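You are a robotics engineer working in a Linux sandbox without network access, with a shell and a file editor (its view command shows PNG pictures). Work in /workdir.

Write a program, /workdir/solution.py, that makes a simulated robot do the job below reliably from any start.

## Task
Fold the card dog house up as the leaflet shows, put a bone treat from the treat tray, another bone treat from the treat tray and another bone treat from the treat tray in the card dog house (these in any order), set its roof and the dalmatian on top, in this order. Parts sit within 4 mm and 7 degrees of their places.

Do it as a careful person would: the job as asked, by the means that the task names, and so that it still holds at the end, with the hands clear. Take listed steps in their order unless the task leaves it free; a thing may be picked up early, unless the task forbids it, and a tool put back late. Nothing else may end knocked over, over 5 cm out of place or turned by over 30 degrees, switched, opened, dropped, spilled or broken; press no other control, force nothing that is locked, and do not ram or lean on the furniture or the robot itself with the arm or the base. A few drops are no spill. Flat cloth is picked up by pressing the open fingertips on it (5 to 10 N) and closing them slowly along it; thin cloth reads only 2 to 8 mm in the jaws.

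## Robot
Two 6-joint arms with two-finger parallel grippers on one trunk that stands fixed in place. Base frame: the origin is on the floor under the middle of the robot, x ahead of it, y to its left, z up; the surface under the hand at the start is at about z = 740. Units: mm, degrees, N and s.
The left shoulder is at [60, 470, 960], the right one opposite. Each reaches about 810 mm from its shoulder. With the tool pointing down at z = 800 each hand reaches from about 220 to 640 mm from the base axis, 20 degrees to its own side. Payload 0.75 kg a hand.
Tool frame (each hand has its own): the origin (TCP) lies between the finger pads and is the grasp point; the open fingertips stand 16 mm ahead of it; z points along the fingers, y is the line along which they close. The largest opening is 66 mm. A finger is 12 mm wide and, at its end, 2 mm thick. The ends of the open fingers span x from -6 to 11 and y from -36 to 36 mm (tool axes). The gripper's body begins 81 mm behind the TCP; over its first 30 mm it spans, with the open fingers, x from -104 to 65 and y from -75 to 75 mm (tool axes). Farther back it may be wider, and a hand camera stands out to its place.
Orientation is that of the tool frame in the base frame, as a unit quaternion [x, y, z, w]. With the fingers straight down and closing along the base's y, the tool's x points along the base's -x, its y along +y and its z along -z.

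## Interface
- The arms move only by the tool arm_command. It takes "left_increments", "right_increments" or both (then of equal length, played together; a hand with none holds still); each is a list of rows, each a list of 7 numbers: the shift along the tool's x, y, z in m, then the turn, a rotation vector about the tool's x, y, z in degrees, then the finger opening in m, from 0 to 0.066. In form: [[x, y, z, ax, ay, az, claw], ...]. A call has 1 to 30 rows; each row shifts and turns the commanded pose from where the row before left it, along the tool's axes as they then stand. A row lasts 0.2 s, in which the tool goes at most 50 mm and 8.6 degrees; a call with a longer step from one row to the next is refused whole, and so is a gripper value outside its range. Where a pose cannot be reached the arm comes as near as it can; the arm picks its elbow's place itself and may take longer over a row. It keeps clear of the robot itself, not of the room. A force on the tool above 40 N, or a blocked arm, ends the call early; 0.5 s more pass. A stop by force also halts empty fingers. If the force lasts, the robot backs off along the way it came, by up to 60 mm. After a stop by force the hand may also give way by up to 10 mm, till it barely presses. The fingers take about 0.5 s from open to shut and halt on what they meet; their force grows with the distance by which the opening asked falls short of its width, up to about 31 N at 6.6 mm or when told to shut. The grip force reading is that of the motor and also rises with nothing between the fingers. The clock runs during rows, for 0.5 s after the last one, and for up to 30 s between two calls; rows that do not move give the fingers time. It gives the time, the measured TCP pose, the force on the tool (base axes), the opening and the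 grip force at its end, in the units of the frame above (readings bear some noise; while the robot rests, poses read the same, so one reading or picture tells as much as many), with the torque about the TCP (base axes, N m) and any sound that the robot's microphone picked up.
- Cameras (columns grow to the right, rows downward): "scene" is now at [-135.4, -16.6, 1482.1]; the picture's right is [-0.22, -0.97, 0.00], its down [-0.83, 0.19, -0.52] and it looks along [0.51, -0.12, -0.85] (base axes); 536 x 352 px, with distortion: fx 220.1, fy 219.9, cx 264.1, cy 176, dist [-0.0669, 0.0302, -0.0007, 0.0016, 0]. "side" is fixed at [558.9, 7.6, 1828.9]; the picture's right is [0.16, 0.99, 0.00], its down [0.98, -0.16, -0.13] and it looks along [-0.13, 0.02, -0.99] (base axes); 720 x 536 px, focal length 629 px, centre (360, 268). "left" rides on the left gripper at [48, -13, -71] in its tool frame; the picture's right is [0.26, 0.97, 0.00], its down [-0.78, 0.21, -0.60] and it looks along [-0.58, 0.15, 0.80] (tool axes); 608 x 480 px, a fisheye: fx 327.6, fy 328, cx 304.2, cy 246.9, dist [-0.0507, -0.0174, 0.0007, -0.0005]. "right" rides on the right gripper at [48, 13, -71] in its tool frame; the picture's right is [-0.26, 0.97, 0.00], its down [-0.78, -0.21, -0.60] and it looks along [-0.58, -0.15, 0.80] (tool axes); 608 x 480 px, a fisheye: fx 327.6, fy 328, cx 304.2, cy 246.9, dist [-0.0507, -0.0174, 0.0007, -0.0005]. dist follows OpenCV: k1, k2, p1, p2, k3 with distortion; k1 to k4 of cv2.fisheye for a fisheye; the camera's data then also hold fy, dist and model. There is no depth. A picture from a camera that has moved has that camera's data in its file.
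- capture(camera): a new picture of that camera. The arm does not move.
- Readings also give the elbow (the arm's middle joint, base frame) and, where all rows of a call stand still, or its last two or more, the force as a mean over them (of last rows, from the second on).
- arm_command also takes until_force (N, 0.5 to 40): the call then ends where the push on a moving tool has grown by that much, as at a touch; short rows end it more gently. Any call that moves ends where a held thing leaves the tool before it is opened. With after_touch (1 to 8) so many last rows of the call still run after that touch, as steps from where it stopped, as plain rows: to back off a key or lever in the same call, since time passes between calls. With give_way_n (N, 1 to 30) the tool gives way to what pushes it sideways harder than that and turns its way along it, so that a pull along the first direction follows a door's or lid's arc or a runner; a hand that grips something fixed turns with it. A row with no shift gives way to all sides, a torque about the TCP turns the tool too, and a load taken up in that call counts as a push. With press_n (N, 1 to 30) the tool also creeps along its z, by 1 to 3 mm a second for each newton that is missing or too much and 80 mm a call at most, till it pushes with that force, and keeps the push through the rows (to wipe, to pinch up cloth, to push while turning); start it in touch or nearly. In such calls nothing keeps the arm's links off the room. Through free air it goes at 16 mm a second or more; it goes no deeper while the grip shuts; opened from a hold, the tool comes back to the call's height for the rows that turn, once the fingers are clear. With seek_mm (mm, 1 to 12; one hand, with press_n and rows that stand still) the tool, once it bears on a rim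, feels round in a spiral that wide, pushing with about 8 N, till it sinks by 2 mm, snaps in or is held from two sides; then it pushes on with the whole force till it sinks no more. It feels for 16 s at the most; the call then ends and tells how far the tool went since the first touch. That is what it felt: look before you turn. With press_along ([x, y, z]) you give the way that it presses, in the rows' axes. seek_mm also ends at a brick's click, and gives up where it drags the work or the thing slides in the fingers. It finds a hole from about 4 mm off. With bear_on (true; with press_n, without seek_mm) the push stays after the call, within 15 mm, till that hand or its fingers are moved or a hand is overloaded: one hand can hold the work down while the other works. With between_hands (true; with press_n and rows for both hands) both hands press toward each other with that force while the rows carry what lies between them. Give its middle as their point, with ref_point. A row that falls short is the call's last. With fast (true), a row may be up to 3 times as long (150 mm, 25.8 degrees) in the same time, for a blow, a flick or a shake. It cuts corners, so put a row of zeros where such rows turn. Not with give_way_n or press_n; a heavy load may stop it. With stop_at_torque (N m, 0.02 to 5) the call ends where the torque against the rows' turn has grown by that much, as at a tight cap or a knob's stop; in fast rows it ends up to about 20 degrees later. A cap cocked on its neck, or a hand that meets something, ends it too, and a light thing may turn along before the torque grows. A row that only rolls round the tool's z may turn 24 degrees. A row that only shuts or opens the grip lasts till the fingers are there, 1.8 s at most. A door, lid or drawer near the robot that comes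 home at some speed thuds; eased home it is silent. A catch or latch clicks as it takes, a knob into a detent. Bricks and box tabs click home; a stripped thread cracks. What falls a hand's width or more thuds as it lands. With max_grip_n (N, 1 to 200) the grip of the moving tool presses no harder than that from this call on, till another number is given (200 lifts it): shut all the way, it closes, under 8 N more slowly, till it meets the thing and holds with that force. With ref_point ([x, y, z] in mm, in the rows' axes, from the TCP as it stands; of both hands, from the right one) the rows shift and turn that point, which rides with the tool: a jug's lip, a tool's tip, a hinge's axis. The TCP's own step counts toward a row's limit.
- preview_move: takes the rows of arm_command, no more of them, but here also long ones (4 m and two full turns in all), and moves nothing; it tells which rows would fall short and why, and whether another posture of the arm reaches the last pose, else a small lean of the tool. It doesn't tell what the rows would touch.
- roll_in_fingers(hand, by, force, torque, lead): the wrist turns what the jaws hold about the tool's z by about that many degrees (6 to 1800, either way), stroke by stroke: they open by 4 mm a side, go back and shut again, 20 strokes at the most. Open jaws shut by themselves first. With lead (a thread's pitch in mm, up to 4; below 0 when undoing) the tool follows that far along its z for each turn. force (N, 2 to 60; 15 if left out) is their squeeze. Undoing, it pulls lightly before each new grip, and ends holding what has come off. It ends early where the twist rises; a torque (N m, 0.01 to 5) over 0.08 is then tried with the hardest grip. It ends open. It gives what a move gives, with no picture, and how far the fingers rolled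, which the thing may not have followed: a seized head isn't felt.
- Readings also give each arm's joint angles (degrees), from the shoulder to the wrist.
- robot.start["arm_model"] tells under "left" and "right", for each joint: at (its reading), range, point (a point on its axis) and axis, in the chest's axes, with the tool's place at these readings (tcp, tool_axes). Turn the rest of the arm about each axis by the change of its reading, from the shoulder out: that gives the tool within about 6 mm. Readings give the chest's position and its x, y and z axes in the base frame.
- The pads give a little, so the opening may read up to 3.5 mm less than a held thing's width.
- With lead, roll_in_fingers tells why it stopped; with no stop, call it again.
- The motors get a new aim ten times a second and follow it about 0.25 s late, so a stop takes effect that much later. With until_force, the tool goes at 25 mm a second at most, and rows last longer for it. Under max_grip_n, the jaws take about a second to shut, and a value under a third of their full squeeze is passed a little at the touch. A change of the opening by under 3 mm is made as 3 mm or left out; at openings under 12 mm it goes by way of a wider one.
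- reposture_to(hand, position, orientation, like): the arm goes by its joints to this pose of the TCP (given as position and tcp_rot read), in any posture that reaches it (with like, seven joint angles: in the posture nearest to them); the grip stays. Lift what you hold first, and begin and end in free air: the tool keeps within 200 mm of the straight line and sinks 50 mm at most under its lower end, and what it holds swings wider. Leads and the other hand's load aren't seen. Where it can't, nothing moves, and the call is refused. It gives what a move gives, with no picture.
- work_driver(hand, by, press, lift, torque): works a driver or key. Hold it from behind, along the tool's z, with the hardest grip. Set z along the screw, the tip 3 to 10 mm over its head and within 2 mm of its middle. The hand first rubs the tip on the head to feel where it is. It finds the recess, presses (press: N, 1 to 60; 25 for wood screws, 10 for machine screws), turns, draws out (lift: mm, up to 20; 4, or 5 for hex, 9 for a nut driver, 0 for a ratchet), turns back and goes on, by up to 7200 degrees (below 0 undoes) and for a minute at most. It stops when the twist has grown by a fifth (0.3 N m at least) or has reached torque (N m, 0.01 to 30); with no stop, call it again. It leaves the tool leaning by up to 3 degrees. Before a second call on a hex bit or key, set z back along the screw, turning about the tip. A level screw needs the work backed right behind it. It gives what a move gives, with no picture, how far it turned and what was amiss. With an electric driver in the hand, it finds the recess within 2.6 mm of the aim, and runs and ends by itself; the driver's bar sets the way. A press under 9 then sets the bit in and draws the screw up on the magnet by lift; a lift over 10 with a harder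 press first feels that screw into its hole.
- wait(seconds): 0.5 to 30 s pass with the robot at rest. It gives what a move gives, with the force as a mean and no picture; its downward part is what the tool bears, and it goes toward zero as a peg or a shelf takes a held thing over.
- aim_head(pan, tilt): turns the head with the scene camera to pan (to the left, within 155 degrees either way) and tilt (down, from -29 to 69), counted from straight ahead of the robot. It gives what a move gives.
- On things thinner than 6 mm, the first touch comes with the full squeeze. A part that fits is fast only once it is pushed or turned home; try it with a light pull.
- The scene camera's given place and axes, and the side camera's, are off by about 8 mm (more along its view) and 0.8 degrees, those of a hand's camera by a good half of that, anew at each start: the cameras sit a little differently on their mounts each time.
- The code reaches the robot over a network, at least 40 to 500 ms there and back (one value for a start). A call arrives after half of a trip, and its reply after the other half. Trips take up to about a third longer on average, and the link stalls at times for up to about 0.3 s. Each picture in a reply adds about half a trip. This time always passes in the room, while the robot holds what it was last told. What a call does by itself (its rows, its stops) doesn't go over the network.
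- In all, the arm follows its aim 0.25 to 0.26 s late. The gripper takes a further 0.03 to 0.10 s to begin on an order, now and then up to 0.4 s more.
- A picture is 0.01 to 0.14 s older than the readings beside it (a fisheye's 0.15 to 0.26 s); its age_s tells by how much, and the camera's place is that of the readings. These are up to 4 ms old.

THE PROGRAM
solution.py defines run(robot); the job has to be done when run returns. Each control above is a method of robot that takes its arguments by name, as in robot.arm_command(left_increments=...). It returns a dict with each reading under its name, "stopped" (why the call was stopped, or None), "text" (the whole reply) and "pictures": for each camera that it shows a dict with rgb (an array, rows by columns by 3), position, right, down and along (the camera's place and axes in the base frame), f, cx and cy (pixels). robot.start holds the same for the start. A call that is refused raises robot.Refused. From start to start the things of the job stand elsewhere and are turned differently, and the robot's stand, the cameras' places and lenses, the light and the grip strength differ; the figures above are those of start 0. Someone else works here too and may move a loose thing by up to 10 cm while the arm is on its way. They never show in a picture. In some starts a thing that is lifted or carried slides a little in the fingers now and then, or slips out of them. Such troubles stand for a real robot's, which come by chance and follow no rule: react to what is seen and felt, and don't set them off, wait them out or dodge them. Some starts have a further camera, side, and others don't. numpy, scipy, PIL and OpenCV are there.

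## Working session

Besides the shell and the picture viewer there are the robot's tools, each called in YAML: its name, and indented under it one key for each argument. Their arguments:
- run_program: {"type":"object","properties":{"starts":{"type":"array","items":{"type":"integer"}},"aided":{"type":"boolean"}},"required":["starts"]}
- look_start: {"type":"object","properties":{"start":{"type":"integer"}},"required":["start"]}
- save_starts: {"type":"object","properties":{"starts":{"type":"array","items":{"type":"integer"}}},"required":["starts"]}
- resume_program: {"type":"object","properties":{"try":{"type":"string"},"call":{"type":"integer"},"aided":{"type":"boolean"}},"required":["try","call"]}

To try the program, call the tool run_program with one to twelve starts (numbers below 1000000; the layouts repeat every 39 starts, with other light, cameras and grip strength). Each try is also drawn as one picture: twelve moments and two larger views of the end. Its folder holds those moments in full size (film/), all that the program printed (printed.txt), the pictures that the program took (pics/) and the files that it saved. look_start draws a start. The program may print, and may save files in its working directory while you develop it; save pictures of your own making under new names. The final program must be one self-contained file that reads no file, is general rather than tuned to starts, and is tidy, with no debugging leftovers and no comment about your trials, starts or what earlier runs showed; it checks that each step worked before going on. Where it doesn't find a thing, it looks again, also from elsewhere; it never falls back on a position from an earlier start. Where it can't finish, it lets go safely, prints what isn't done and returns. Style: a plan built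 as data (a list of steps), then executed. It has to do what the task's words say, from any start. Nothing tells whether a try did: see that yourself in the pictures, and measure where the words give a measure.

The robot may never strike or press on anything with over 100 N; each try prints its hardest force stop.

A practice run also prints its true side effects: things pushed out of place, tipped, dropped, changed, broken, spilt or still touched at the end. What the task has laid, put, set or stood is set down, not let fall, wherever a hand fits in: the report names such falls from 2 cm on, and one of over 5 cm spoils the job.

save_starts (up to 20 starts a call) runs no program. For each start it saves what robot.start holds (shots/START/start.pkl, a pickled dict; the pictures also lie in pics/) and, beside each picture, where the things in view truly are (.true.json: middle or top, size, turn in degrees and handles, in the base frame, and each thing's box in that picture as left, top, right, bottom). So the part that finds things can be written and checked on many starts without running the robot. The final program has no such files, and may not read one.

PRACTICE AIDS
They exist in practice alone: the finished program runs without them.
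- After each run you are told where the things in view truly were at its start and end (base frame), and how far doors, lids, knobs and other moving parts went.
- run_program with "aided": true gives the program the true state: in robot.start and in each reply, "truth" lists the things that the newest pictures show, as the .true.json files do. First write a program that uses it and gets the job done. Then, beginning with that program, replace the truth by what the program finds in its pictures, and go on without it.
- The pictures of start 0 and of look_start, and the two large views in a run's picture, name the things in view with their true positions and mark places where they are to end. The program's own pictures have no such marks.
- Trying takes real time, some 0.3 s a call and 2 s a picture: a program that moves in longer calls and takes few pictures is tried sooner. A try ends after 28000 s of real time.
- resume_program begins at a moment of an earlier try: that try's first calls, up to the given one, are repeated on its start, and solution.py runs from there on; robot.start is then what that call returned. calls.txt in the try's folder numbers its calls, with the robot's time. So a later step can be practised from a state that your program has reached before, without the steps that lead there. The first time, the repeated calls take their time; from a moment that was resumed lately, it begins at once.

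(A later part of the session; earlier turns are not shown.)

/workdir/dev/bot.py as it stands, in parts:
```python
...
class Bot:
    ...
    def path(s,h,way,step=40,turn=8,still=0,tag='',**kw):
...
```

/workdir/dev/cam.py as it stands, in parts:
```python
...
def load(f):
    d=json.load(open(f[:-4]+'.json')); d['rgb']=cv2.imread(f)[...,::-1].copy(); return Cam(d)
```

```bash
cd /workdir && ls && ls src dev runs && cat src/a_geom.py src/b_camera.py
```

```text
__pycache__
dev
pics
runs
shots
solution.py
src
start0
v
dev:
an.py
an2.py
base0.py
bot.py
cam.py
e2.py
e3.py
e4.py
e5.py
exp.py
fing.py
fit.py
geo.py
kin.py
lab.py
mk.sh
mont.py
rect.py
t.py
table.py
top.py
truth.py

runs:
003_start1
004_start0
005_start30
006_start30
007_start30
008_start2
008_start25
008_start30
009_start30

src:
a_geom.py
b_camera.py
c_arm.py
d_house.py
e_see.py
"""Folds the card dog house, fills it with three treats, and sets its roof and the dalmatian on top."""
import copy

import cv2
import numpy as np
from scipy.ndimage import gaussian_filter1d
from scipy.optimize import least_squares
from scipy.spatial.transform import Rotation

# ---------------------------------------------------------------- geometry (mm, degrees)

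TABLE = 740.0
UP = np.array([0.0, 0.0, 1.0])


def vec(*values):
    return np.array(values, float)


def unit(v):
    v = np.asarray(v, float)
    return v / (np.linalg.norm(v, axis=-1, keepdims=True) + 1e-12)


def sin(a):
    return np.sin(np.radians(a))


def cos(a):
    return np.cos(np.radians(a))


def atan2(y, x):
    return np.degrees(np.arctan2(y, x))


def wrap(a, period=360.0):
    return (a + period / 2) % period - period / 2


def rx(a):
    c, s = cos(a), sin(a)
    return np.array([[1, 0, 0], [0, c, -s], [0, s, c]])


def ry(a):
    c, s = cos(a), sin(a)
    return np.array([[c, 0, s], [0, 1, 0], [-s, 0, c]])


def rz(a):
    c, s = cos(a), sin(a)
    return np.array([[c, -s, 0], [s, c, 0], [0, 0, 1]])


def rot(rotvec):
    return cv2.Rodrigues(np.radians(np.asarray(rotvec, float)))[0]


def rotvec(R):
    return Rotation.from_matrix(R).as_rotvec(degrees=True)


def aim(z, x):
    """The axes with this z, and with x as near to the given direction as may be."""
    z = unit(z)
    x = unit(np.asarray(x, float) - z * np.dot(x, z))
    return np.column_stack([x, np.cross(z, x), z])


class Frame:
    """A rigid pose: origin p and axes R."""

    def __init__(self, p=(0, 0, 0), R=np.eye(3)):
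        self.p, self.R = np.array(p, float), np.array(R, float)

    def __matmul__(self, other):
        return Frame(self.p + self.R @ other.p, self.R @ other.R)

    def __call__(self, points):
        return np.asarray(points, float) @ self.R.T + self.p

    def inv(self):
        return Frame(-self.R.T @ self.p, self.R.T)

    def shifted(self, d):
        return Frame(self.p + d, self.R)

    def nudged(self, six):
        """Shifted by the first three numbers and turned about its origin by the last three."""
        return Frame(self.p + six[:3], rot(six[3:]) @ self.R)

    def towards(self, other, share):
        return Frame(self.p + share * (other.p - self.p), self.R @ rot(share * rotvec(self.R.T @ other.R)))


def hinged(point, R):
    """The motion that turns by R about a point."""
    return Frame(np.asarray(point, float) - R @ point, R)


# ---------------------------------------------------------------- arm kinematics

SIDE = {"left": 1, "right": -1}
UPPER_ARM, FOREARM, HAND, ELBOW_SET = 305.9, 300.0, 200.0, 11.23
JOINT_LOW = vec(-170, -100, 14, -170, 12, -170)
JOINT_HIGH = vec(170, 68, 170, 170, 122, 170)
REACH = 596.0


def shoulder(hand):
    return vec(60, 470 * SIDE[hand], 960)


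def links(hand, q):
    """The frames at the elbow, at the wrist and at the TCP."""
    s = SIDE[hand]
    R = rz(-s * q[0]) @ ry(q[1])
    elbow = Frame(shoulder(hand) + R @ vec(59.55, 0, 300), R @ ry(q[2]))
    wrist = Frame(elbow([0, 0, FOREARM]), elbow.R @ rz(-s * q[3]) @ ry(q[4]))
    return elbow, wrist, Frame(wrist([0, 0, HAND]), wrist.R @ rz(-s * q[5]))


def forward(hand, q):
    return links(hand, q)[2]


def inverse(hand, pose):
    """The joint angles for a pose, and the distance from shoulder to wrist that it needs."""
    s = SIDE[hand]
    w = pose.p - HAND * pose.R[:, 2] - shoulder(hand)
    reach = np.linalg.norm(w)
    d = min(reach, UPPER_ARM + FOREARM - 0.01)
    raised = np.degrees(np.arccos((UPPER_ARM ** 2 + d * d - FOREARM ** 2) / (2 * UPPER_ARM * d)))
    bent = 180 - np.degrees(np.arccos((UPPER_ARM ** 2 + FOREARM ** 2 - d * d) / (2 * UPPER_ARM * FOREARM)))
    azimuth = atan2(w[1], w[0])
    q1, q2 = np.degrees(np.arccos(w[2] / reach)) - raised - ELBOW_SET, bent + ELBOW_SET
    M = (rz(azimuth) @ ry(q1 + q2)).T @ pose.R
    pitch = np.degrees(np.arccos(np.clip(M[2, 2], -1, 1)))
    return vec(-s * azimuth, q1, q2, -s * atan2(M[1, 2], M[0, 2]), pitch, -s * atan2(M[2, 1], -M[2, 0])), reach


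def joint_axes(hand, q):
    """Each joint's axis and a point on it."""
    s = SIDE[hand]
    elbow, wrist, _ = links(hand, q)
    axes = [-s * UP, elbow.R[:, 1], elbow.R[:, 1], -s * elbow.R[:, 2], wrist.R[:, 1], -s * wrist.R[:, 2]]
    return np.array(axes), np.array([shoulder(hand)] * 2 + [elbow.p] + [wrist.p] * 3)


def levers(hand, q, point):
    """The way that a point of the tool goes per radian of each joint."""
    axes, origins = joint_axes(hand, q)
    return np.cross(axes, point - origins)


# ---------------------------------------------------------------- cameras

class Camera:
    """A picture with its lens and its pose (x right, y down, z along the view)."""

    def __init__(self, picture):
        u, _, vt = np.linalg.svd(np.array([picture["right"], picture["down"], picture["along"]], float).T)
        self.pose = Frame(picture["position"], u @ vt)
        self.f = vec(picture["f"], picture.get("fy", picture["f"]))
        self.centre = vec(picture["cx"], picture["cy"])
        self.fisheye = picture.get("model") == "fisheye"
        self.k = np.array(picture.get("dist", [0] * 5), float)
        self.rgb = np.asarray(picture["rgb"])
        self.cache = {}

    def at(self, pose):
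        other = copy.copy(self)
        other.pose = pose
        return other

    def project(self, points):
        Q = (np.asarray(points, float) - self.pose.p) @ self.pose.R
        k = self.k
        if self.fisheye:
            r = np.hypot(Q[..., 0], Q[..., 1]) + 1e-9
            t = np.minimum(np.arctan2(r, Q[..., 2]), 1.45)
            t2 = t * t
            ab = Q[..., :2] * (t * (1 + t2 * (k[0] + t2 * (k[1] + t2 * (k[2] + t2 * k[3])))) / r)[..., None]
        else:
            ab = self._distort(np.clip(Q[..., :2] / np.maximum(Q[..., 2:], 1e-3), -2, 2))
        return ab * self.f + self.centre

    def _distort(self, ab):
        k, a, b = self.k, ab[..., 0], ab[..., 1]
        r2 = a * a + b * b
        d = 1 + r2 * (k[0] + r2 * (k[1] + r2 * k[4]))
        return np.stack([a * d + 2 * k[2] * a * b + k[3] * (r2 + 2 * a * a),
                         b * d + k[2] * (r2 + 2 * b * b) + 2 * k[3] * a * b], -1)

    def rays(self, pixels):
        seen = (np.asarray(pixels, float) - self.centre) / self.f
        k = self.k
        if self.fisheye:
            r = np.linalg.norm(seen, axis=-1, keepdims=True) + 1e-9
            t = r.copy()
            for _ in range(8):
                t2 = t * t
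                t = np.minimum(r / (1 + t2 * (k[0] + t2 * (k[1] + t2 * (k[2] + t2 * k[3])))), 1.5)
            local = np.concatenate([seen / r * np.sin(t), np.cos(t)], -1)
        else:
            ab = seen.copy()
            for _ in range(10):
                ab = ab + seen - self._distort(ab)
            local = unit(np.concatenate([ab, np.ones_like(ab[..., :1])], -1))
        return local @ self.pose.R.T

    def on_level(self, pixels, z):
        """Where the pixels' rays meet the level z."""
        rays = self.rays(pixels)
        return self.pose.p + rays * ((z - self.pose.p[2]) / np.minimum(rays[..., 2:], -1e-3))

    def across(self, points, tangents, outward):
        """The pixels of edge points, and the picture's directions across the edges, pointing outward."""
        uv = self.project(points)
        t = self.project(points + 0.1 * tangents) - uv
        n = unit(np.stack([-t[:, 1], t[:, 0]], 1))
        flip = np.sum((self.project(points + 0.1 * outward) - uv) * n, 1) < 0
        return uv, np.where(flip[:, None], -n, n)

    def layer(self, name):
        """A smoothed channel of the picture, or the mask of a material."""
        if not self.cache:
            self.cache.update(materials(self.rgb))
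        return self.cache[name]


def materials(rgb):
    smooth = cv2.GaussianBlur(rgb.astype(np.float32), (0, 0), 0.8)
    r, g, b = cv2.split(smooth)
    warm, yellow = (r - g) / (r + g + 8), (r - b) / (r + b + 8)
    masks = {"card": (warm > 0.015) & (warm < 0.2) & (yellow > 0.06) & (r > 55),
             "mat": (warm < -0.07) & (g > 35),
             "roof": (warm > 0.27) & (r > 45) & (g - b < 0.12 * r),
             "treat": (warm > 0.17) & (r > 45) & (g - b > 0.14 * r)}
    layers = {name: mask.astype(np.float32) for name, mask in masks.items()}
    return {"red": r, "green": g, "blue": b, "grey": smooth.mean(2), **layers}


def sample(image, uv):
    flat = np.asarray(uv, np.float32).reshape(-1, 2)
    width = 4096
    padded = np.zeros((-(-max(len(flat), 1) // width) * width, 2), np.float32)
    padded[:len(flat)] = flat
    values = cv2.remap(image, padded.reshape(-1, width, 2), None, cv2.INTER_LINEAR)
    return values.reshape(len(padded), *image.shape[2:])[:len(flat)].reshape(uv.shape[:-1] + image.shape[2:])


def scan(uv, n, span):
    """Steps along short lines across edges, and the pixels at these steps."""
    steps = np.arange(-span, span + 0.01, 0.5)
    return steps, uv[:, None] + n[:, None] * steps[:, None]


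def slope(image, lines):
    """The rise per pixel along scan lines."""
    return 2 * gaussian_filter1d(sample(image, lines), 1.5, axis=1, order=1, mode="nearest")


def summit(score, steps):
    """The place and height of each row's highest score."""
    i = np.clip(score.argmax(1), 1, len(steps) - 2)
    a, b, c = (score[np.arange(len(i)), i + k] for k in (-1, 0, 1))
    return steps[i] + 0.5 * np.clip(0.5 * (a - c) / np.minimum(a - 2 * b + c, -1e-9), -1, 1), b


# ---------------------------------------------------------------- hand cameras against the fingers

TIP = vec(2.6, 0, 15.6)


def nominal_mount(hand):
    s = SIDE[hand]
    return Frame(vec(48, -13 * s, -71), aim(vec(-0.5765, 0.1527 * s, 0.8027), vec(0.256 * s, 0.9667, 0)))


def finger_outline(opening):
    """Points, tangents and outward directions of the fingers' outline as the hand's camera sees it."""
    points, outward = [], []
    for s in (1, -1):
        pad = opening / 2 - 0.34
        back, front, share = np.arange(2, 26, 1.5), np.arange(2, 44, 2.5), np.linspace(0.15, 0.85, 8)
        points += [np.stack([7.39 + 0.21 * back, s * (pad + 2.71 + 0.41 * back), TIP[2] - back], 1),
                   np.stack([-2.13 - 0.35 * front, s * (pad + 0.1 * front), TIP[2] - front], 1),
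                   np.stack([-2.13 + 9.52 * share, s * pad + 0 * share, TIP[2] + 0 * share], 1)]
        outward += [np.tile(o, (len(p), 1)) for o, p in zip(([0.7, 0.7 * s, 0.3], [-1, 0, 0.3], [0, 0, 1]), points[-3:])]
    return np.vstack(points), np.vstack([np.gradient(p, axis=0) for p in points]), np.vstack(outward)


def find_mount(camera, hand, opening):
    """The camera's pose in the tool frame, and the share of the fingers' outline that bears it out."""
    nominal = nominal_mount(hand)
    points, tangents, outward = finger_outline(opening)
    grey = camera.layer("grey")
    dark = np.log(np.minimum(cv2.GaussianBlur(grey, (0, 0), 1.3), 75) + 10)
    _, n = camera.at(nominal).across(points, tangents, outward)
    shift = np.zeros(3)
    for step, count in ((1.5, 9), (0.5, 3)):
        axis = step * np.arange(-count, count + 1)
        grid = shift + np.stack(np.meshgrid(axis, axis, axis), -1).reshape(-1, 3)
        uv = camera.at(nominal).project(points - grid[:, None])
        shift = grid[(sample(dark, uv + 3 * n) - sample(dark, uv - 3 * n)).sum(1).argmax()]
    six = np.r_[shift, 0, 0, 0]
    for span in (6, 3):
        uv, n = camera.at(nominal.nudged(six)).across(points, tangents, outward)
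        steps, lines = scan(uv, n, span)
        offset, rise = summit(slope(grey, lines) / (1 + (sample(grey, lines - 3 * n[:, None]) / 55) ** 4), steps)
        seen = uv + n * offset[:, None]

        def misfit(x):
            gaps = np.sum((camera.at(nominal.nudged(x)).project(points) - seen) * n, 1)[rise > 5]
            return np.r_[gaps / 0.8, x[:3] / 8, x[3:] / 0.6]
        six = least_squares(misfit, six, loss="cauchy").x
    return nominal.nudged(six), np.sum(np.abs(misfit(six)[:-6]) < 1) / len(points)
```

```bash
cd /workdir && cat src/c_arm.py src/d_house.py
```

```text
# ---------------------------------------------------------------- what is known

class Belief:
    """Named blocks of numbers with one joint covariance: the arms' errors and the things' poses."""

    def __init__(self):
        self.x, self.P, self.index = np.zeros(0), np.zeros((0, 0)), {}

    def __getitem__(self, name):
        return self.x[self.index[name]]

    def set(self, name, mean, sigma):
        n = len(mean)
        if name not in self.index:
            self.index[name] = np.arange(len(self.x), len(self.x) + n)
            self.x, self.P = np.r_[self.x, np.zeros(n)], np.pad(self.P, (0, n))
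        i = self.index[name]
        self.x[i], self.P[i, :], self.P[:, i] = mean, 0, 0
        self.P[i, i] = np.square(sigma)

    def sigma(self, name):
        i = self.index[name]
        return np.sqrt(self.P[i, i])

    def loosen(self, name, sigma):
        i = self.index[name]
        self.P[i, i] += np.square(sigma)

    def fade(self, name, keep, sigma):
        """Lets a block drift back toward zero with the given spread."""
        i = self.index[name]
        self.x[i] *= keep
        self.P[i, :] *= keep
        self.P[:, i] *= keep
        self.loosen(name, np.sqrt(1 - keep ** 2) * np.asarray(sigma))

    def copy(self):
        return copy.deepcopy(self)

    def adopt(self, other):
        self.x, self.P, self.index = other.x.copy(), other.P.copy(), dict(other.index)

    def refine(self, prior, names, misfit, soft=1.5, rounds=3):
        """Fits the named blocks to residuals (in units of their noise), starting from the present values."""
        i = np.concatenate([self.index[name] for name in names])
        stiffness = np.linalg.inv(prior.P[np.ix_(i, i)])
        for _ in range(rounds):
            r = misfit()
            J = np.empty((len(r), len(i)))
            for column, k in enumerate(i):
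                self.x[k] += 0.01
                J[:, column] = (misfit() - r) / 0.01
                self.x[k] -= 0.01
            w = 1 / (1 + (r / soft) ** 2)
            H = J.T @ (J * w[:, None]) + stiffness
            self.x[i] -= np.linalg.solve(H, J.T @ (w * r) + stiffness @ (self.x[i] - prior.x[i]))
        gain = prior.P[:, i] @ stiffness
        self.x = prior.x + gain @ (self.x[i] - prior.x[i])
        P = prior.P - gain @ (prior.P[np.ix_(i, i)] - np.linalg.inv(H)) @ gain.T
        self.P = (P + P.T) / 2


# ---------------------------------------------------------------- one arm

STICTION = vec(0.13, 0.80, 0.36, 0.22, 0.22, 0.15)      # degrees by which each joint trails its command
SOFTNESS = vec(1.33, 0.45, 0.25, 5.4, 1.5, 5.5)         # degrees per N m
ERROR_MEAN = vec(0, 0, 0, 0, 0, 0, 0.7, 0, 0, 0, 0.38, 0, 0, 0, 0)
ERROR_SIGMA = vec(0.7, 0.4, 0.4, 3, 3, 3, 0.3, 0.3, 1, 0.1, 0.15, 0.3, 5, 5, 3)
PLAY_SIGMA = vec(0.7, 0.7, 0.6, 0.2, 0.2, 0.2)


class Goal:
    """A true pose of the TCP, with the opening (None: as before) and a force to exert at the fingertips."""

    def __init__(self, pose, opening=None, push=(0, 0, 0)):
        self.pose, self.opening, self.push = pose, opening, np.array(push, float)


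class Arm:
    """Turns true poses into commands, allowing for the readings' errors, for sag and for friction."""

    def __init__(self, hand, belief, reply):
        self.hand, self.belief = hand, belief
        self.blocks = [hand + " error", hand + " play"]
        belief.set(self.blocks[0], ERROR_MEAN, ERROR_SIGMA)
        belief.set(self.blocks[1], np.zeros(6), PLAY_SIGMA)
        self.mount = nominal_mount(hand)
        self.read(reply)
        self.command = self.reading
        self.opening = self.width
        self.trim = np.zeros(6)
        self.wanted, self.heading, self.push = self.q.copy(), np.zeros(6), np.zeros(3)
        self.looked_from = self.q.copy()

    def read(self, reply):
        hand = self.hand
        self.reading = Frame(reply[hand + "_position"], Rotation.from_quat(reply[hand + "_tcp_rot"]).as_matrix())
        self.q = inverse(hand, self.reading)[0]
        self.force = np.array(reply[hand + "_ft_force"], float)
        self.width = float(reply[hand + "_gripper_width"])

    def true_pose(self, q, belief=None):
        error, play = ((belief or self.belief)[name] for name in self.blocks)
        pose = forward(self.hand, q + error[:6]) @ Frame(error[6:9], rot(error[9:12]))
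        return pose.shifted(error[12:]).nudged(play)

    def joints_for(self, pose):
        error, play = (self.belief[name] for name in self.blocks)
        plain = pose.nudged(-play).shifted(-error[12:]) @ Frame(error[6:9], rot(error[9:12])).inv()
        q, reach = inverse(self.hand, plain)
        return q - error[:6], reach

    def margin(self, pose):
        """How far inside the arm's range a pose lies; below zero it is out of it."""
        q, reach = self.joints_for(pose)
        return min(np.min(q - JOINT_LOW), np.min(JOINT_HIGH - q), (REACH - reach) / 2)

    @property
    def pose(self):
        return self.true_pose(self.q)

    @property
    def target(self):
        return self.true_pose(self.wanted)

    def lead(self, q, heading, push):
        """The angles by which the command has to lead the joints."""
        tip = forward(self.hand, q)(TIP)
        lever = levers(self.hand, q, tip) / 1000
        sag = vec(0, 0.55 - 1.9 * sin(q[1] + ELBOW_SET), 0, 4.5 * lever[3, 2], -0.7 + 2.5 * lever[4, 2], 0)
        return self.trim + sag + STICTION * heading + SOFTNESS * (lever @ push)

    def step(self, q, push, opening):
        """The rows that take the arm on to these joint angles."""
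        change = q - self.wanted
        self.heading = np.where(np.abs(change) > 0.02, np.sign(change), self.heading)
        self.wanted, self.push, self.opening = q, push, opening
        return forward(self.hand, q + self.lead(q, self.heading, push))

    def learn(self, moved):
        """Corrects the lead by what the joints that moved in free air fell short."""
        self.trim += np.where(moved, 0.7, 0) * np.clip(self.wanted - self.q, -2, 2)


# ---------------------------------------------------------------- both arms

class Stopped(Exception):
    """A move was cut short."""


class Body:
    """The robot: moves, pictures and sounds."""

    def __init__(self, robot):
        self.robot, self.reply, self.belief = robot, robot.start, Belief()
        self.arms = {hand: Arm(hand, self.belief, robot.start) for hand in SIDE}
        self.heard = ""

    def take(self, reply):
        self.reply = reply
        self.heard += str(reply.get("sound", ""))
        for arm in self.arms.values():
            arm.read(reply)
            if "commanded pose is now the measured" in reply["text"]:
                arm.command, arm.wanted, arm.push = arm.reading, arm.q.copy(), np.zeros(3)

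    def picture(self, name):
        camera = Camera(self.robot.capture(camera=name)["pictures"][name])
        if name not in self.arms:
            return camera
        arm = self.arms[name]
        self.belief.fade(arm.blocks[1], 0.9 * np.exp(-np.abs(arm.q - arm.looked_from).sum() / 60), PLAY_SIGMA)
        arm.looked_from = arm.q.copy()
        return camera.at(arm.pose @ arm.mount)

    def play(self, tracks, **options):
        """Runs lists of (joint angles, push, opening), one a hand and all equally long, a row for each entry."""
        rows = {hand: [] for hand in tracks}
        for entries in zip(*tracks.values()):
            ends = {hand: self.arms[hand].step(*entry) for hand, entry in zip(tracks, entries)}
            starts = {hand: self.arms[hand].command for hand in tracks}
            parts = max(max(np.linalg.norm(ends[h].p - starts[h].p) / 49,
                            np.linalg.norm(rotvec(starts[h].R.T @ ends[h].R)) / 8.5) for h in tracks)
            parts = max(1, int(np.ceil(parts)))
            for hand in tracks:
                arm = self.arms[hand]
                for k in range(parts):
                    pose = starts[hand].towards(ends[hand], (k + 1) / parts)
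                    change, arm.command = arm.command.inv() @ pose, pose
                    rows[hand].append([*map(float, change.p / 1000), *map(float, rotvec(change.R)),
                                       float(np.clip(arm.opening, 0, 66)) / 1000])
        for first in range(0, len(rows[next(iter(rows))]), 30):
            self.take(self.robot.arm_command(**{h + "_increments": r[first:first + 30] for h, r in rows.items()}, **options))
            if self.reply["stopped"]:
                raise Stopped(self.reply["stopped"])

    def move(self, speed=25, turn=6, rest=0, free=False, options=None, **goals):
        """Takes the hands along straight lines through their goals, by at most speed and turn a row."""
        goals = {hand: way if isinstance(way, list) else [way] for hand, way in goals.items()}
        goals = {hand: [g if isinstance(g, Goal) else Goal(g) for g in way] for hand, way in goals.items()}
        arms = [self.arms[hand] for hand in goals]
        before = {arm.hand: arm.q for arm in arms}
        last = {arm.hand: Goal(arm.target, arm.opening, arm.push) for arm in arms}
        tracks = {hand: [] for hand in goals}
        for stage in zip(*goals.values()):
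            count = max(max(np.linalg.norm(g.pose.p - last[h].pose.p) / speed, np.linalg.norm(g.push - last[h].push) / 6,
                            np.linalg.norm(rotvec(g.pose.R.T @ last[h].pose.R)) / turn) for h, g in zip(goals, stage))
            count = max(1, int(np.ceil(count)))
            for arm, goal in zip(arms, stage):
                start = last[arm.hand]
                opening = start.opening if goal.opening is None else goal.opening
                for share in np.arange(1, count + 1) / count:
                    q, reach = arm.joints_for(start.pose.towards(goal.pose, share))
                    if reach > REACH + 8 or np.any(q < JOINT_LOW - 4) or np.any(q > JOINT_HIGH + 4):
                        raise Stopped(f"out of the {arm.hand} arm's range")
                    tracks[arm.hand].append((q, start.push + share * (goal.push - start.push), opening))
                last[arm.hand] = Goal(goal.pose, opening, goal.push)
        self.play({hand: track + track[-1:] * rest for hand, track in tracks.items()}, **(options or {}))
        if free:
            for arm in arms:
                arm.learn(np.abs(arm.q - before[arm.hand]) > 0.15)

    def swing(self, hand, pose, opening=None):
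        """Takes a hand to a pose by its joints, slowing toward the end."""
        arm = self.arms[hand]
        before, start, end = arm.q, arm.wanted, arm.joints_for(pose)[0]
        way = np.linalg.norm(pose.p - arm.target.p)
        count = int(max(np.max(np.abs(end - start) / vec(4, 4, 5, 7, 6, 8)), way / 38)) + 2
        shares = np.r_[np.arange(1, count) / (count - 0.6), 1]
        opening = arm.opening if opening is None else opening
        self.play({hand: [(start + share * (end - start), np.zeros(3), opening) for share in shares]})
        arm.learn(np.abs(arm.q - before) > 0.15)

    def settle(self, hand, pose, tolerance=0.7, tries=4):
        """Brings a free hand to a pose, joint by joint, and leaves the joints in the middle of their slack."""
        arm = self.arms[hand]
        q = arm.joints_for(pose)[0]
        for _ in range(tries):
            if np.linalg.norm(arm.pose(TIP) - pose(TIP)) < tolerance:
                break
            before, short = arm.q, q - arm.q
            matters = np.abs(short) * np.linalg.norm(levers(hand, q, pose(TIP)), axis=1).clip(100) / 57.3 > tolerance / 3
            arm.wanted, arm.heading = q, np.where(matters, np.sign(short), 0)
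            self.play({hand: [(q, np.zeros(3), arm.opening)] * 2})
            arm.learn(matters | (np.abs(arm.q - before) > 0.15))
        return np.linalg.norm(arm.pose(TIP) - pose(TIP))


# ---------------------------------------------------------------- the card house

CARD = 2.0
GABLE_HINGE, GABLE_APEX = 56.1, 159.3
EAR_HINGE, WALL_HINGE, TOP_HINGE, INNER_HINGE, WALL_END = 68.5, 70.8, 122.8, 127.5, 178.3
ENDS = (-1, 1)
HINGES = ([("gable", sy) for sy in ENDS] + [("ear", sx, sy) for sx in ENDS for sy in ENDS]
          + [(part, sx) for sx in ENDS for part in ("outer", "top", "inner")])


def panel_shapes():
    """Each panel's corners in the flat blank; the door is in the gable at -y."""
    shapes = {("base",): [(WALL_HINGE, -GABLE_HINGE), (WALL_HINGE, GABLE_HINGE),
                          (-WALL_HINGE, GABLE_HINGE), (-WALL_HINGE, -GABLE_HINGE)]}
    for s in ENDS:
        shapes["gable", s] = np.multiply([(-EAR_HINGE, GABLE_HINGE), (EAR_HINGE, GABLE_HINGE), (EAR_HINGE, 112.6),
                                          (0, GABLE_APEX), (-EAR_HINGE, 112.6)], (1, s))
        for part, x0, y0, x1, y1 in (("outer", WALL_HINGE, 56.3, TOP_HINGE, 56.3), ("top", TOP_HINGE, 53.3, INNER_HINGE, 53),
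                                     ("inner", INNER_HINGE, 53, WALL_END, 50.3)):
            shapes[part, s] = np.multiply([(x0, y0), (x0, -y0), (x1, -y1), (x1, y1)], (s, 1))
        for sy in ENDS:
            shapes["ear", s, sy] = np.multiply([(EAR_HINGE, 106.3), (EAR_HINGE, 57.6), (120.3, 58.3), (120.3, 90.3),
                                                (95, 104)], (s, sy))
    return {name: np.c_[np.array(corners, float), np.zeros(len(corners))] for name, corners in shapes.items()}


SHAPES = panel_shapes()


def panel_frames(angles):
    """For each panel, the motion from the flat blank to its place; angles as in HINGES."""
    a = dict(zip(HINGES, angles))
    frames = {("base",): Frame()}
    for s in ENDS:
        frames["gable", s] = hinged(vec(0, s * GABLE_HINGE, 0), rx(s * a["gable", s]))
        for sx in ENDS:
            frames["ear", sx, s] = frames["gable", s] @ hinged(vec(sx * EAR_HINGE, 0, 0), ry(-sx * a["ear", sx, s]))
        chain = Frame()
        for part, x in (("outer", WALL_HINGE), ("top", TOP_HINGE), ("inner", INNER_HINGE)):
            chain = frames[part, s] = chain @ hinged(vec(s * x, 0, 0), ry(-s * a[part, s]))
    return frames


def blank_edges(spacing=5.0):
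    """Points along the panels' edges and the base's slots: panel, point, tangent, outward direction."""
    rows = []
    for name, corners in SHAPES.items():
        for a, b in zip(corners, np.roll(corners, -1, 0)):
            length, t = np.linalg.norm(b - a), unit(b - a)
            out = np.cross(t, UP) * np.sign(np.cross(t, UP) @ (a - corners.mean(0)))
            count = int((length - 6) / spacing)
            rows += [(name, a + t * s, t, out) for s in np.linspace(3, length - 3, max(count + 1, 0)) if length > 12]
    for sx in ENDS:
        for y in (-38, -33, -27, -22, 22, 27, 33, 38):
            rows += [(("base",), vec(sx * 66.3 + e * 1.7, y, 0), vec(0, 1, 0), vec(-e, 0, 0)) for e in ENDS]
    names = list(SHAPES)
    return (np.array([names.index(r[0]) for r in rows]), *(np.array([r[k] for r in rows]) for k in (1, 2, 3)))


EDGE_PANEL, EDGE_POINT, EDGE_TANGENT, EDGE_OUT = blank_edges()


def house_frame(belief):
    x, y, yaw = belief["house"]
    return Frame(vec(x, y, TABLE + CARD / 2), rz(yaw))


def placed_panels(belief):
    """Rotations and origins of all panels, in the order of SHAPES."""
    house, frames = house_frame(belief), panel_frames(belief["folds"])
    placed = [house @ frames[name] for name in SHAPES]
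    return np.array([f.R for f in placed]), np.array([f.p for f in placed])


def hidden_by_panels(eye, points, Rs, ps, skip):
    """Which points lie behind a panel other than their own, seen from the eye."""
    hidden = np.zeros(len(points), bool)
    for k, corners in enumerate(SHAPES.values()):
        e, local = (eye - ps[k]) @ Rs[k], (points - ps[k]) @ Rs[k]
        share = e[2] / (e[2] - local[:, 2] + 1e-9)
        hit = e + share[:, None] * (local - e)
        sides = np.cross(np.roll(corners, -1, 0) - corners, hit[:, None] - corners)[..., 2]
        inside = np.all(sides > 0, 1) | np.all(sides < 0, 1)
        hidden |= inside & (share > 0) & (share < 1) & (np.abs(local[:, 2]) > 1.5) & (skip != k)
    return hidden
```

```bash
cd /workdir && cat src/e_see.py dev/lab.py dev/e5.py dev/mk.sh
```

```text
# ---------------------------------------------------------------- seeing the house

class View:
    """A picture whose camera pose follows the belief."""

    def __init__(self, camera, arm=None):
        self.camera, self.arm = camera, arm
        self.q = None if arm is None else arm.q.copy()
        self.blocks = arm.blocks if arm else ["head"]

    def posed(self, belief):
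        if self.arm is None:
            return self.camera.at(self.camera.pose.nudged(belief["head"]))
        return self.camera.at(self.arm.true_pose(self.q, belief) @ self.arm.mount)


def house_edges(belief, camera):
    """The edges of the card that can be seen: their indices and their points on the card's faces."""
    Rs, ps = placed_panels(belief)
    R, p = Rs[EDGE_PANEL], ps[EDGE_PANEL]
    eye = np.einsum("nji,nj->ni", R, camera.pose.p - p) - EDGE_POINT
    local = EDGE_POINT + UP * (CARD / 2 * np.sign(eye[:, 2]))[:, None]
    world = np.einsum("nij,nj->ni", R, local) + p
    uv = camera.project(world)
    height, width = camera.rgb.shape[:2]
    shown = (uv > 4).all(1) & (uv < (width - 5, height - 5)).all(1) & (np.abs(unit(eye)[:, 2]) > 0.1)
    shown &= ~hidden_by_panels(camera.pose.p, world, Rs, ps, EDGE_PANEL)
    return np.flatnonzero(shown), local


def edge_points(belief, which, local, frames=None):
    Rs, ps = frames or placed_panels(belief)
    R = Rs[EDGE_PANEL[which]]
    return np.einsum("nij,nj->ni", R, local[which]) + ps[EDGE_PANEL[which]]


def match_house(belief, view, span):
    """Looks across the predicted edges for the step from card to mat."""
    camera = view.posed(belief)
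    which, local = house_edges(belief, camera)
    R = placed_panels(belief)[0][EDGE_PANEL[which]]
    tangent, out = (np.einsum("nij,nj->ni", R, v[which]) for v in (EDGE_TANGENT, EDGE_OUT))
    uv, n = camera.across(edge_points(belief, which, local), tangent, out)
    steps, lines = scan(uv, n, span)
    card, mat = camera.layer("card"), camera.layer("mat")
    beyond = np.max([sample(mat, lines + d * n[:, None]) for d in (1.5, 3, 6)], 0)
    score = -slope(camera.layer("red"), lines) * sample(card, lines - 3 * n[:, None]) * beyond
    offset, strength = summit(score, steps)
    good = strength > 4
    return which[good], local, (uv + n * offset[:, None])[good], n[good]


def fit_house(belief, view, blocks=("house",), spans=(16, 10, 5, 3), rough=None):
    """Refines the belief with one picture; returns how many edge points agree."""
    prior = belief.copy()
    if rough:
        belief.refine(prior, [*view.blocks, *blocks], rough, soft=20)
    for span in spans:
        which, local, seen, n = match_house(belief, view, span)
        if len(which) < 8:
            belief.adopt(prior)
            return 0

        def misfit():
            return np.sum((view.posed(belief).project(edge_points(belief, which, local)) - seen) * n, 1)
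        belief.refine(prior, [*view.blocks, *blocks], misfit, soft=max(0.6, span / 5), rounds=2)
    return int(np.sum(np.abs(misfit()) < 1))


def align_blank(belief, view, reach=45):
    """Shifts the belief so that the blank's outline roughly meets the picture's."""
    camera = view.posed(belief)
    card, mat = (cv2.GaussianBlur(camera.layer(name), (0, 0), 3) for name in ("card", "mat"))
    axis = np.arange(-reach, reach + 1, 5.0)
    grid = np.stack(np.meshgrid(axis, axis, [0]), -1).reshape(-1, 1, 3)
    house, best = house_frame(belief), (-1, None)
    for turn in np.arange(-9, 10, 3):
        for rise in (-15, 0, 15):
            trial = Frame(house.p + rise * UP, rz(turn) @ house.R)
            inside, outside = (camera.project(trial(EDGE_POINT[::3] + d * EDGE_OUT[::3]) + grid) for d in (-5, 5))
            score = (sample(card, inside) * sample(mat, outside)).sum(1)
            if score.max() > best[0]:
                best = (score.max(), trial.shifted(grid[score.argmax(), 0]))
    seen = camera.project(best[1](EDGE_POINT[::10]))
    use = np.all((seen > 0) & (seen < camera.rgb.shape[1::-1]), 1)
    return lambda: (view.posed(belief).project(house_frame(belief)(EDGE_POINT[::10])) - seen)[use].ravel() / 4


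import pickle
np.set_printoptions(precision=1, suppress=True, linewidth=200)
NAMES={('gable',-1):'front gable',('gable',1):'back gable',('ear',-1,-1):'left front ear',('ear',-1,1):'left back ear',('ear',1,-1):'right front ear',('ear',1,1):'right back ear',
 ('outer',-1):'left outer wall',('top',-1):'left wall top',('inner',-1):'left inner wall',('outer',1):'right outer wall',('top',1):'right wall top',('inner',1):'right inner wall'}
L,RT='left','right'
class Spy:
    def __init__(s,r): s.r=r; s.start=r.start; s.truth=r.start.get('truth'); s.n=0
    def __getattr__(s,k):
        f=getattr(s.r,k)
        if k=='Refused': return f
        def g(**kw):
            out=f(**kw); s.n+=1
            if 'truth' in out: s.truth=out['truth']
            if k=='capture': s.pic=out['pictures'][kw['camera']]
            if 'sound' in out['text'] or 'heard' in out['text']: print('   SOUND',[l for l in out['text'].split('\n') if 'sound' in l or 'heard' in l])
            return out
        return g
class Lab(Body):
    def __init__(s,robot):
        Body.__init__(s,Spy(robot)); s.log=[]
        H=[t for t in robot.start['truth'] if t['name']=='card dog house'][0]
        s.belief.set('house',[*H['centre'][:2],H['yaw']],[.5,.5,.4]); s.belief.set('folds',np.zeros(12),np.full(12,.01))
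        for h,a in s.arms.items():
            c=Camera(robot.start['pictures'][h]); a.mount,ok=find_mount(c,h,a.width)
            v=View(c,a); fit_house(s.belief,v,rough=align_blank(s.belief,v))
    @property
    def H(s): return house_frame(s.belief)
    def look(s,h,tag='',quiet=False):
        a=s.arms[h]; p0=a.pose(TIP); v=View(s.picture(h),a); s.rec(h,tag); n=fit_house(s.belief,v)
        if not quiet: print('  look',h[0],n,'corr',a.pose(TIP)-p0,'house',s.belief['house'])
    def rec(s,c,tag):
        s.log.append(dict(cam=c,tag=tag,pic=s.robot.pic,truth=s.robot.truth,belief=s.belief.copy(),arms={h:(a.q.copy(),a.mount.p,a.mount.R,a.width) for h,a in s.arms.items()}))
    def save(s):
        for l in s.log: b=l['belief']; l['belief']=(b.x,b.P,b.index)
        pickle.dump(s.log,open('log.pkl','wb'))
    def spy(s,c='side',tag='',adopt=True):
        s.picture(c); s.rec(c,tag); T={t['name']:t for t in s.robot.truth}; out=[]
        for k,hn in enumerate(HINGES):
            t=T.get('card dog house '+NAMES[hn])
            if t:
                if adopt: s.belief.x[s.belief.index['folds'][k]]=t['now']
                if abs(t['now'])>.4: out.append(hn[0][0]+''.join('+' if x>0 else '-' for x in hn[1:])+' %.0f'%t['now'])
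        t=T.get('card dog house')
        if t and adopt and np.abs(np.r_[t['centre'][:2],0]-s.belief['house']*[1,1,0]).max()+abs(wrap(t['yaw']-s.belief['house'][2]))>1.5: s.belief.set('house',[*t['centre'][:2],t['yaw']],[.4,.4,.3])
        print('  #%d'%s.robot.n,tag,'|',', '.join(out),'|',t and (t['centre'],t['yaw'],t['tilt']))
    def tell(s,h,tag='',off=TIP):
        a=s.arms[h]; print(' ',tag,h[0],'tip',s.H.inv()(a.pose(off)),'err',(a.pose(off)-a.target(off))@s.H.R,'F',a.force@s.H.R,'q',a.q.round(),'w',a.width)
    def at(s,tip,R,off=TIP):
        R=s.H.R@R; return Frame(s.H(tip)-R@off,R)
def run(robot):
    b=Lab(robot)
    try: trial(b)
    except Stopped as e: print('STOPPED',e); b.spy()
    finally: b.save()
def trial(b):
    l,r=b.arms[L],b.arms[RT]
    b.swing(L,Frame([330,220,950],aim(-UP,[-1,0,0])))
    Rh=b.H.R.T@aim([0.1,0.12,-1],[-.5,-1,0])
    b.swing(RT,b.at([0,-35,100],Rh)); b.tell(RT); b.look(RT)
    b.move(right=Goal(b.at([0,-35,12],Rh),0),free=True); b.tell(RT); b.look(RT)
    print(b.settle(RT,b.at([0,-35,6],Rh))); b.tell(RT)
    b.move(right=Goal(b.at([0,-35,1],Rh),0,[0,0,-20]),rest=1); b.tell(RT,'hold')
    t=20; Rw=aim([0,-sin(t),-cos(t)],[-1,0,0]); off=TIP+[0,-np.sign(Rw[2,1])*33,0]
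    b.swing(L,b.at([0,190,100],Rw,off)); b.tell(L,'',off); b.look(L)
    b.move(left=b.at([0,166,15],Rw,off),free=True); b.tell(L,'',off); b.look(L)
    print(b.settle(L,b.at([0,163,4],Rw,off))); b.tell(L,'',off)
    F=lambda *f: b.H.R@vec(*f)
    b.move(left=Goal(b.at([0,162,-.5],Rw,off),None,F(0,0,-2)),speed=2,rest=1); b.tell(L,'down',off)
    b.move(left=Goal(b.at([0,159,-.5],Rw,off),None,F(0,-6,-1)),speed=2,rest=1); b.tell(L,'in',off); b.spy(L)
    for a in (2,5,10,20,30,45,60,75,90):
        Rr=103.2; F0=4 if a<40 else 1
        b.move(left=Goal(b.at([0,56.1+Rr*cos(a),-.5+Rr*sin(a)],Rw,off),None,F(0,-F0*cos(a),-F0*sin(a))),speed=3); b.tell(L,str(a),off); b.spy(L)
#!/bin/bash
cd /workdir; cat src/[a-e]_*.py dev/lab.py "$@" > solution.py; python3 -m py_compile solution.py
```

View /workdir/start0/pics/000_side.png

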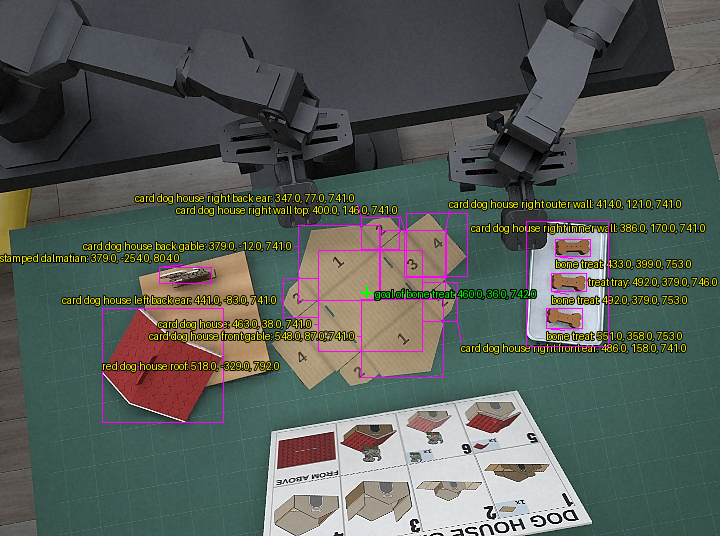

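```bash
cd /workdir && cat runs/009_start30/printed.txt; ls runs/009_start30 runs/009_start30/pics; ls v | head -80; python3 - <<'E'
import json
T=json.load(open('shots/30/pics/000_side.true.json')) if __import__('os').path.exists('shots/30/pics/000_side.true.json') else json.load(open('shots/30/pics/000_scene.true.json'))
for t in (T if isinstance(T,list) else T.get('things',T)): print(t)
E
```

```text
   r tip [  1.7 -33.8 101.9] err [1.7 1.2 1.9] F [-1.8 -0.5  2.1] q [ 46.  33.  80.   5.  57. -21.] w 66.1
  look r 125 corr [-0.3 -0.5  2.1] house [395.1 -55.   28.1]
   r tip [  4.4 -33.1  17.7] err [4.4 1.9 5.7] F [ 0.8 -0.8  2.4] q [ 46.  42.  82.   5.  46. -21.] w 0.0
  look r 78 corr [ 0.1  0.  -0.3] house [395.1 -55.   28.1]
1.1695847633713004
   r tip [ -0.5 -35.    4.9] err [-0.4 -0.  -1. ] F [ 5.9  2.3 -3. ] q [ 46.  43.  83.   5.  45. -21.] w 0.0
STOPPED stopped in row 5 (right hand): the force on the tool passed its limit at 46 N (the readings are from after the stop); the commanded pose is now the measured one
  #11  |  | ([396.0, -55.0, 741.0], 28.0, 0)
runs/009_start30:
calls.txt
film
film.png
log.pkl
pics
printed.txt
solution.py

runs/009_start30/pics:
000_left.json
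000_left.png
000_right.json
000_right.png
000_scene.json
000_scene.png
000_side.json
000_side.png
004_right.json
004_right.png
006_right.json
006_right.png
013_side.json
013_side.png
a.png
b.png
r0.png
r2.png
r3.png
r4.png
r7.png
side0.png
side12.png
side24.png
side36.png
{'name': 'card dog house', 'centre': [395.0, -55.0, 741.0], 'size': [141.0, 112.0, 2.0], 'yaw': 28.0, 'tilt': 0, 'foot_top_z': [740.0, 742.0], 'box': [317, 269, 391, 348]}
{'name': 'bone treat', 'centre': [463.0, 232.0, 753.0], 'size': [53.0, 25.0, 17.0], 'yaw': -134.0, 'tilt': 0, 'foot_top_z': [745.0, 762.0], 'box': [385, 424, 401, 452]}
{'name': 'card dog house inside', 'top': [394.0, -51.0, 742.0], 'size': [102.0, 86.0], 'yaw': 28.0}
{'name': 'bone treat', 'centre': [421.0, 278.0, 753.0], 'size': [53.0, 25.0, 17.0], 'yaw': -141.0, 'tilt': 0, 'foot_top_z': [745.0, 762.0], 'box': [411, 433, 430, 461]}
{'name': 'bone treat', 'centre': [505.0, 186.0, 753.0], 'size': [53.0, 25.0, 17.0], 'yaw': -127.0, 'tilt': 0, 'foot_top_z': [745.0, 762.0], 'box': [359, 415, 373, 443]}
{'name': 'red dog house roof', 'centre': [457.0, -481.0, 792.0], 'size': [164.0, 127.0, 88.0], 'yaw': 96.0, 'tilt': 6, 'foot_top_z': [740.0, 844.0], 'box': [200, 123, 284, 207]}
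{'name': 'stamped dalmatian', 'centre': [295.0, -465.0, 804.0], 'size': [70.0, 2.0, 96.0], 'yaw': -71.0, 'tilt': 1, 'foot_top_z': [755.0, 853.0], 'box': [289, 109, 315, 142]}
{'name': 'card dog house left front ear', 'centre': [351.0, -169.0, 741.0], 'handles': [[332.0, -175.0, 741.0]], 'moves': 'turns', 'axis': [-0.47, 0.88, 0.0], 'pivot': [374.0, -160.0, 741.0], 'now': -0.0, 'shut_open': [90.0, 0.0], 'box': [331, 243, 359, 269]}
{'name': 'card dog house left outer wall', 'centre': [310.0, -100.0, 741.0], 'moves': 'turns', 'axis': [-0.47, 0.88, 0.0], 'pivot': [333.0, -88.0, 741.0], 'now': 0.0, 'shut_open': [90.0, 0.0], 'box': [350, 251, 404, 294]}
{'name': 'card dog house left wall top', 'centre': [285.0, -114.0, 741.0], 'moves': 'turns', 'axis': [-0.47, 0.88, 0.0], 'pivot': [287.0, -112.0, 741.0], 'now': -0.0, 'shut_open': [90.0, 0.0], 'box': [389, 265, 403, 275]}
{'name': 'card dog house left inner wall', 'centre': [260.0, -127.0, 741.0], 'handles': [[245.0, -135.0, 741.0]], 'moves': 'turns', 'axis': [-0.47, 0.88, 0.0], 'pivot': [283.0, -115.0, 741.0], 'now': -0.0, 'shut_open': [90.0, 0.0], 'box': [377, 236, 413, 273]}
{'name': 'card dog house front gable', 'centre': [441.0, -141.0, 741.0], 'moves': 'turns', 'axis': [-0.88, -0.47, 0.0], 'pivot': [422.0, -104.0, 741.0], 'now': -0.0, 'shut_open': [90.0, 0.0], 'box': [295, 256, 349, 320]}
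{'name': 'card dog house left back ear', 'centre': [276.0, -27.0, 741.0], 'handles': [[260.0, -40.0, 741.0]], 'moves': 'turns', 'axis': [-0.47, 0.88, 0.0], 'pivot': [296.0, -14.0, 741.0], 'now': 0.0, 'shut_open': [90.0, 0.0], 'box': [392, 278, 415, 307]}
{'name': 'card dog house back gable', 'centre': [350.0, 32.0, 741.0], 'moves': 'turns', 'axis': [0.88, 0.47, 0.0], 'pivot': [369.0, -5.0, 741.0], 'now': -0.0, 'shut_open': [90.0, 0.0], 'box': [359, 296, 413, 361]}
{'name': 'card dog house right back ear', 'centre': [440.0, 60.0, 741.0], 'handles': [[459.0, 66.0, 741.0]], 'moves': 'turns', 'axis': [0.47, -0.88, 0.0], 'pivot': [417.0, 50.0, 741.0], 'now': 0.0, 'shut_open': [90.0, 0.0], 'box': [349, 348, 378, 375]}
{'name': 'card dog house right front ear', 'centre': [515.0, -82.0, 741.0], 'handles': [[531.0, -69.0, 741.0]], 'moves': 'turns', 'axis': [0.47, -0.88, 0.0], 'pivot': [495.0, -95.0, 741.0], 'now': 0.0, 'shut_open': [90.0, 0.0], 'box': [292, 309, 316, 339]}
```

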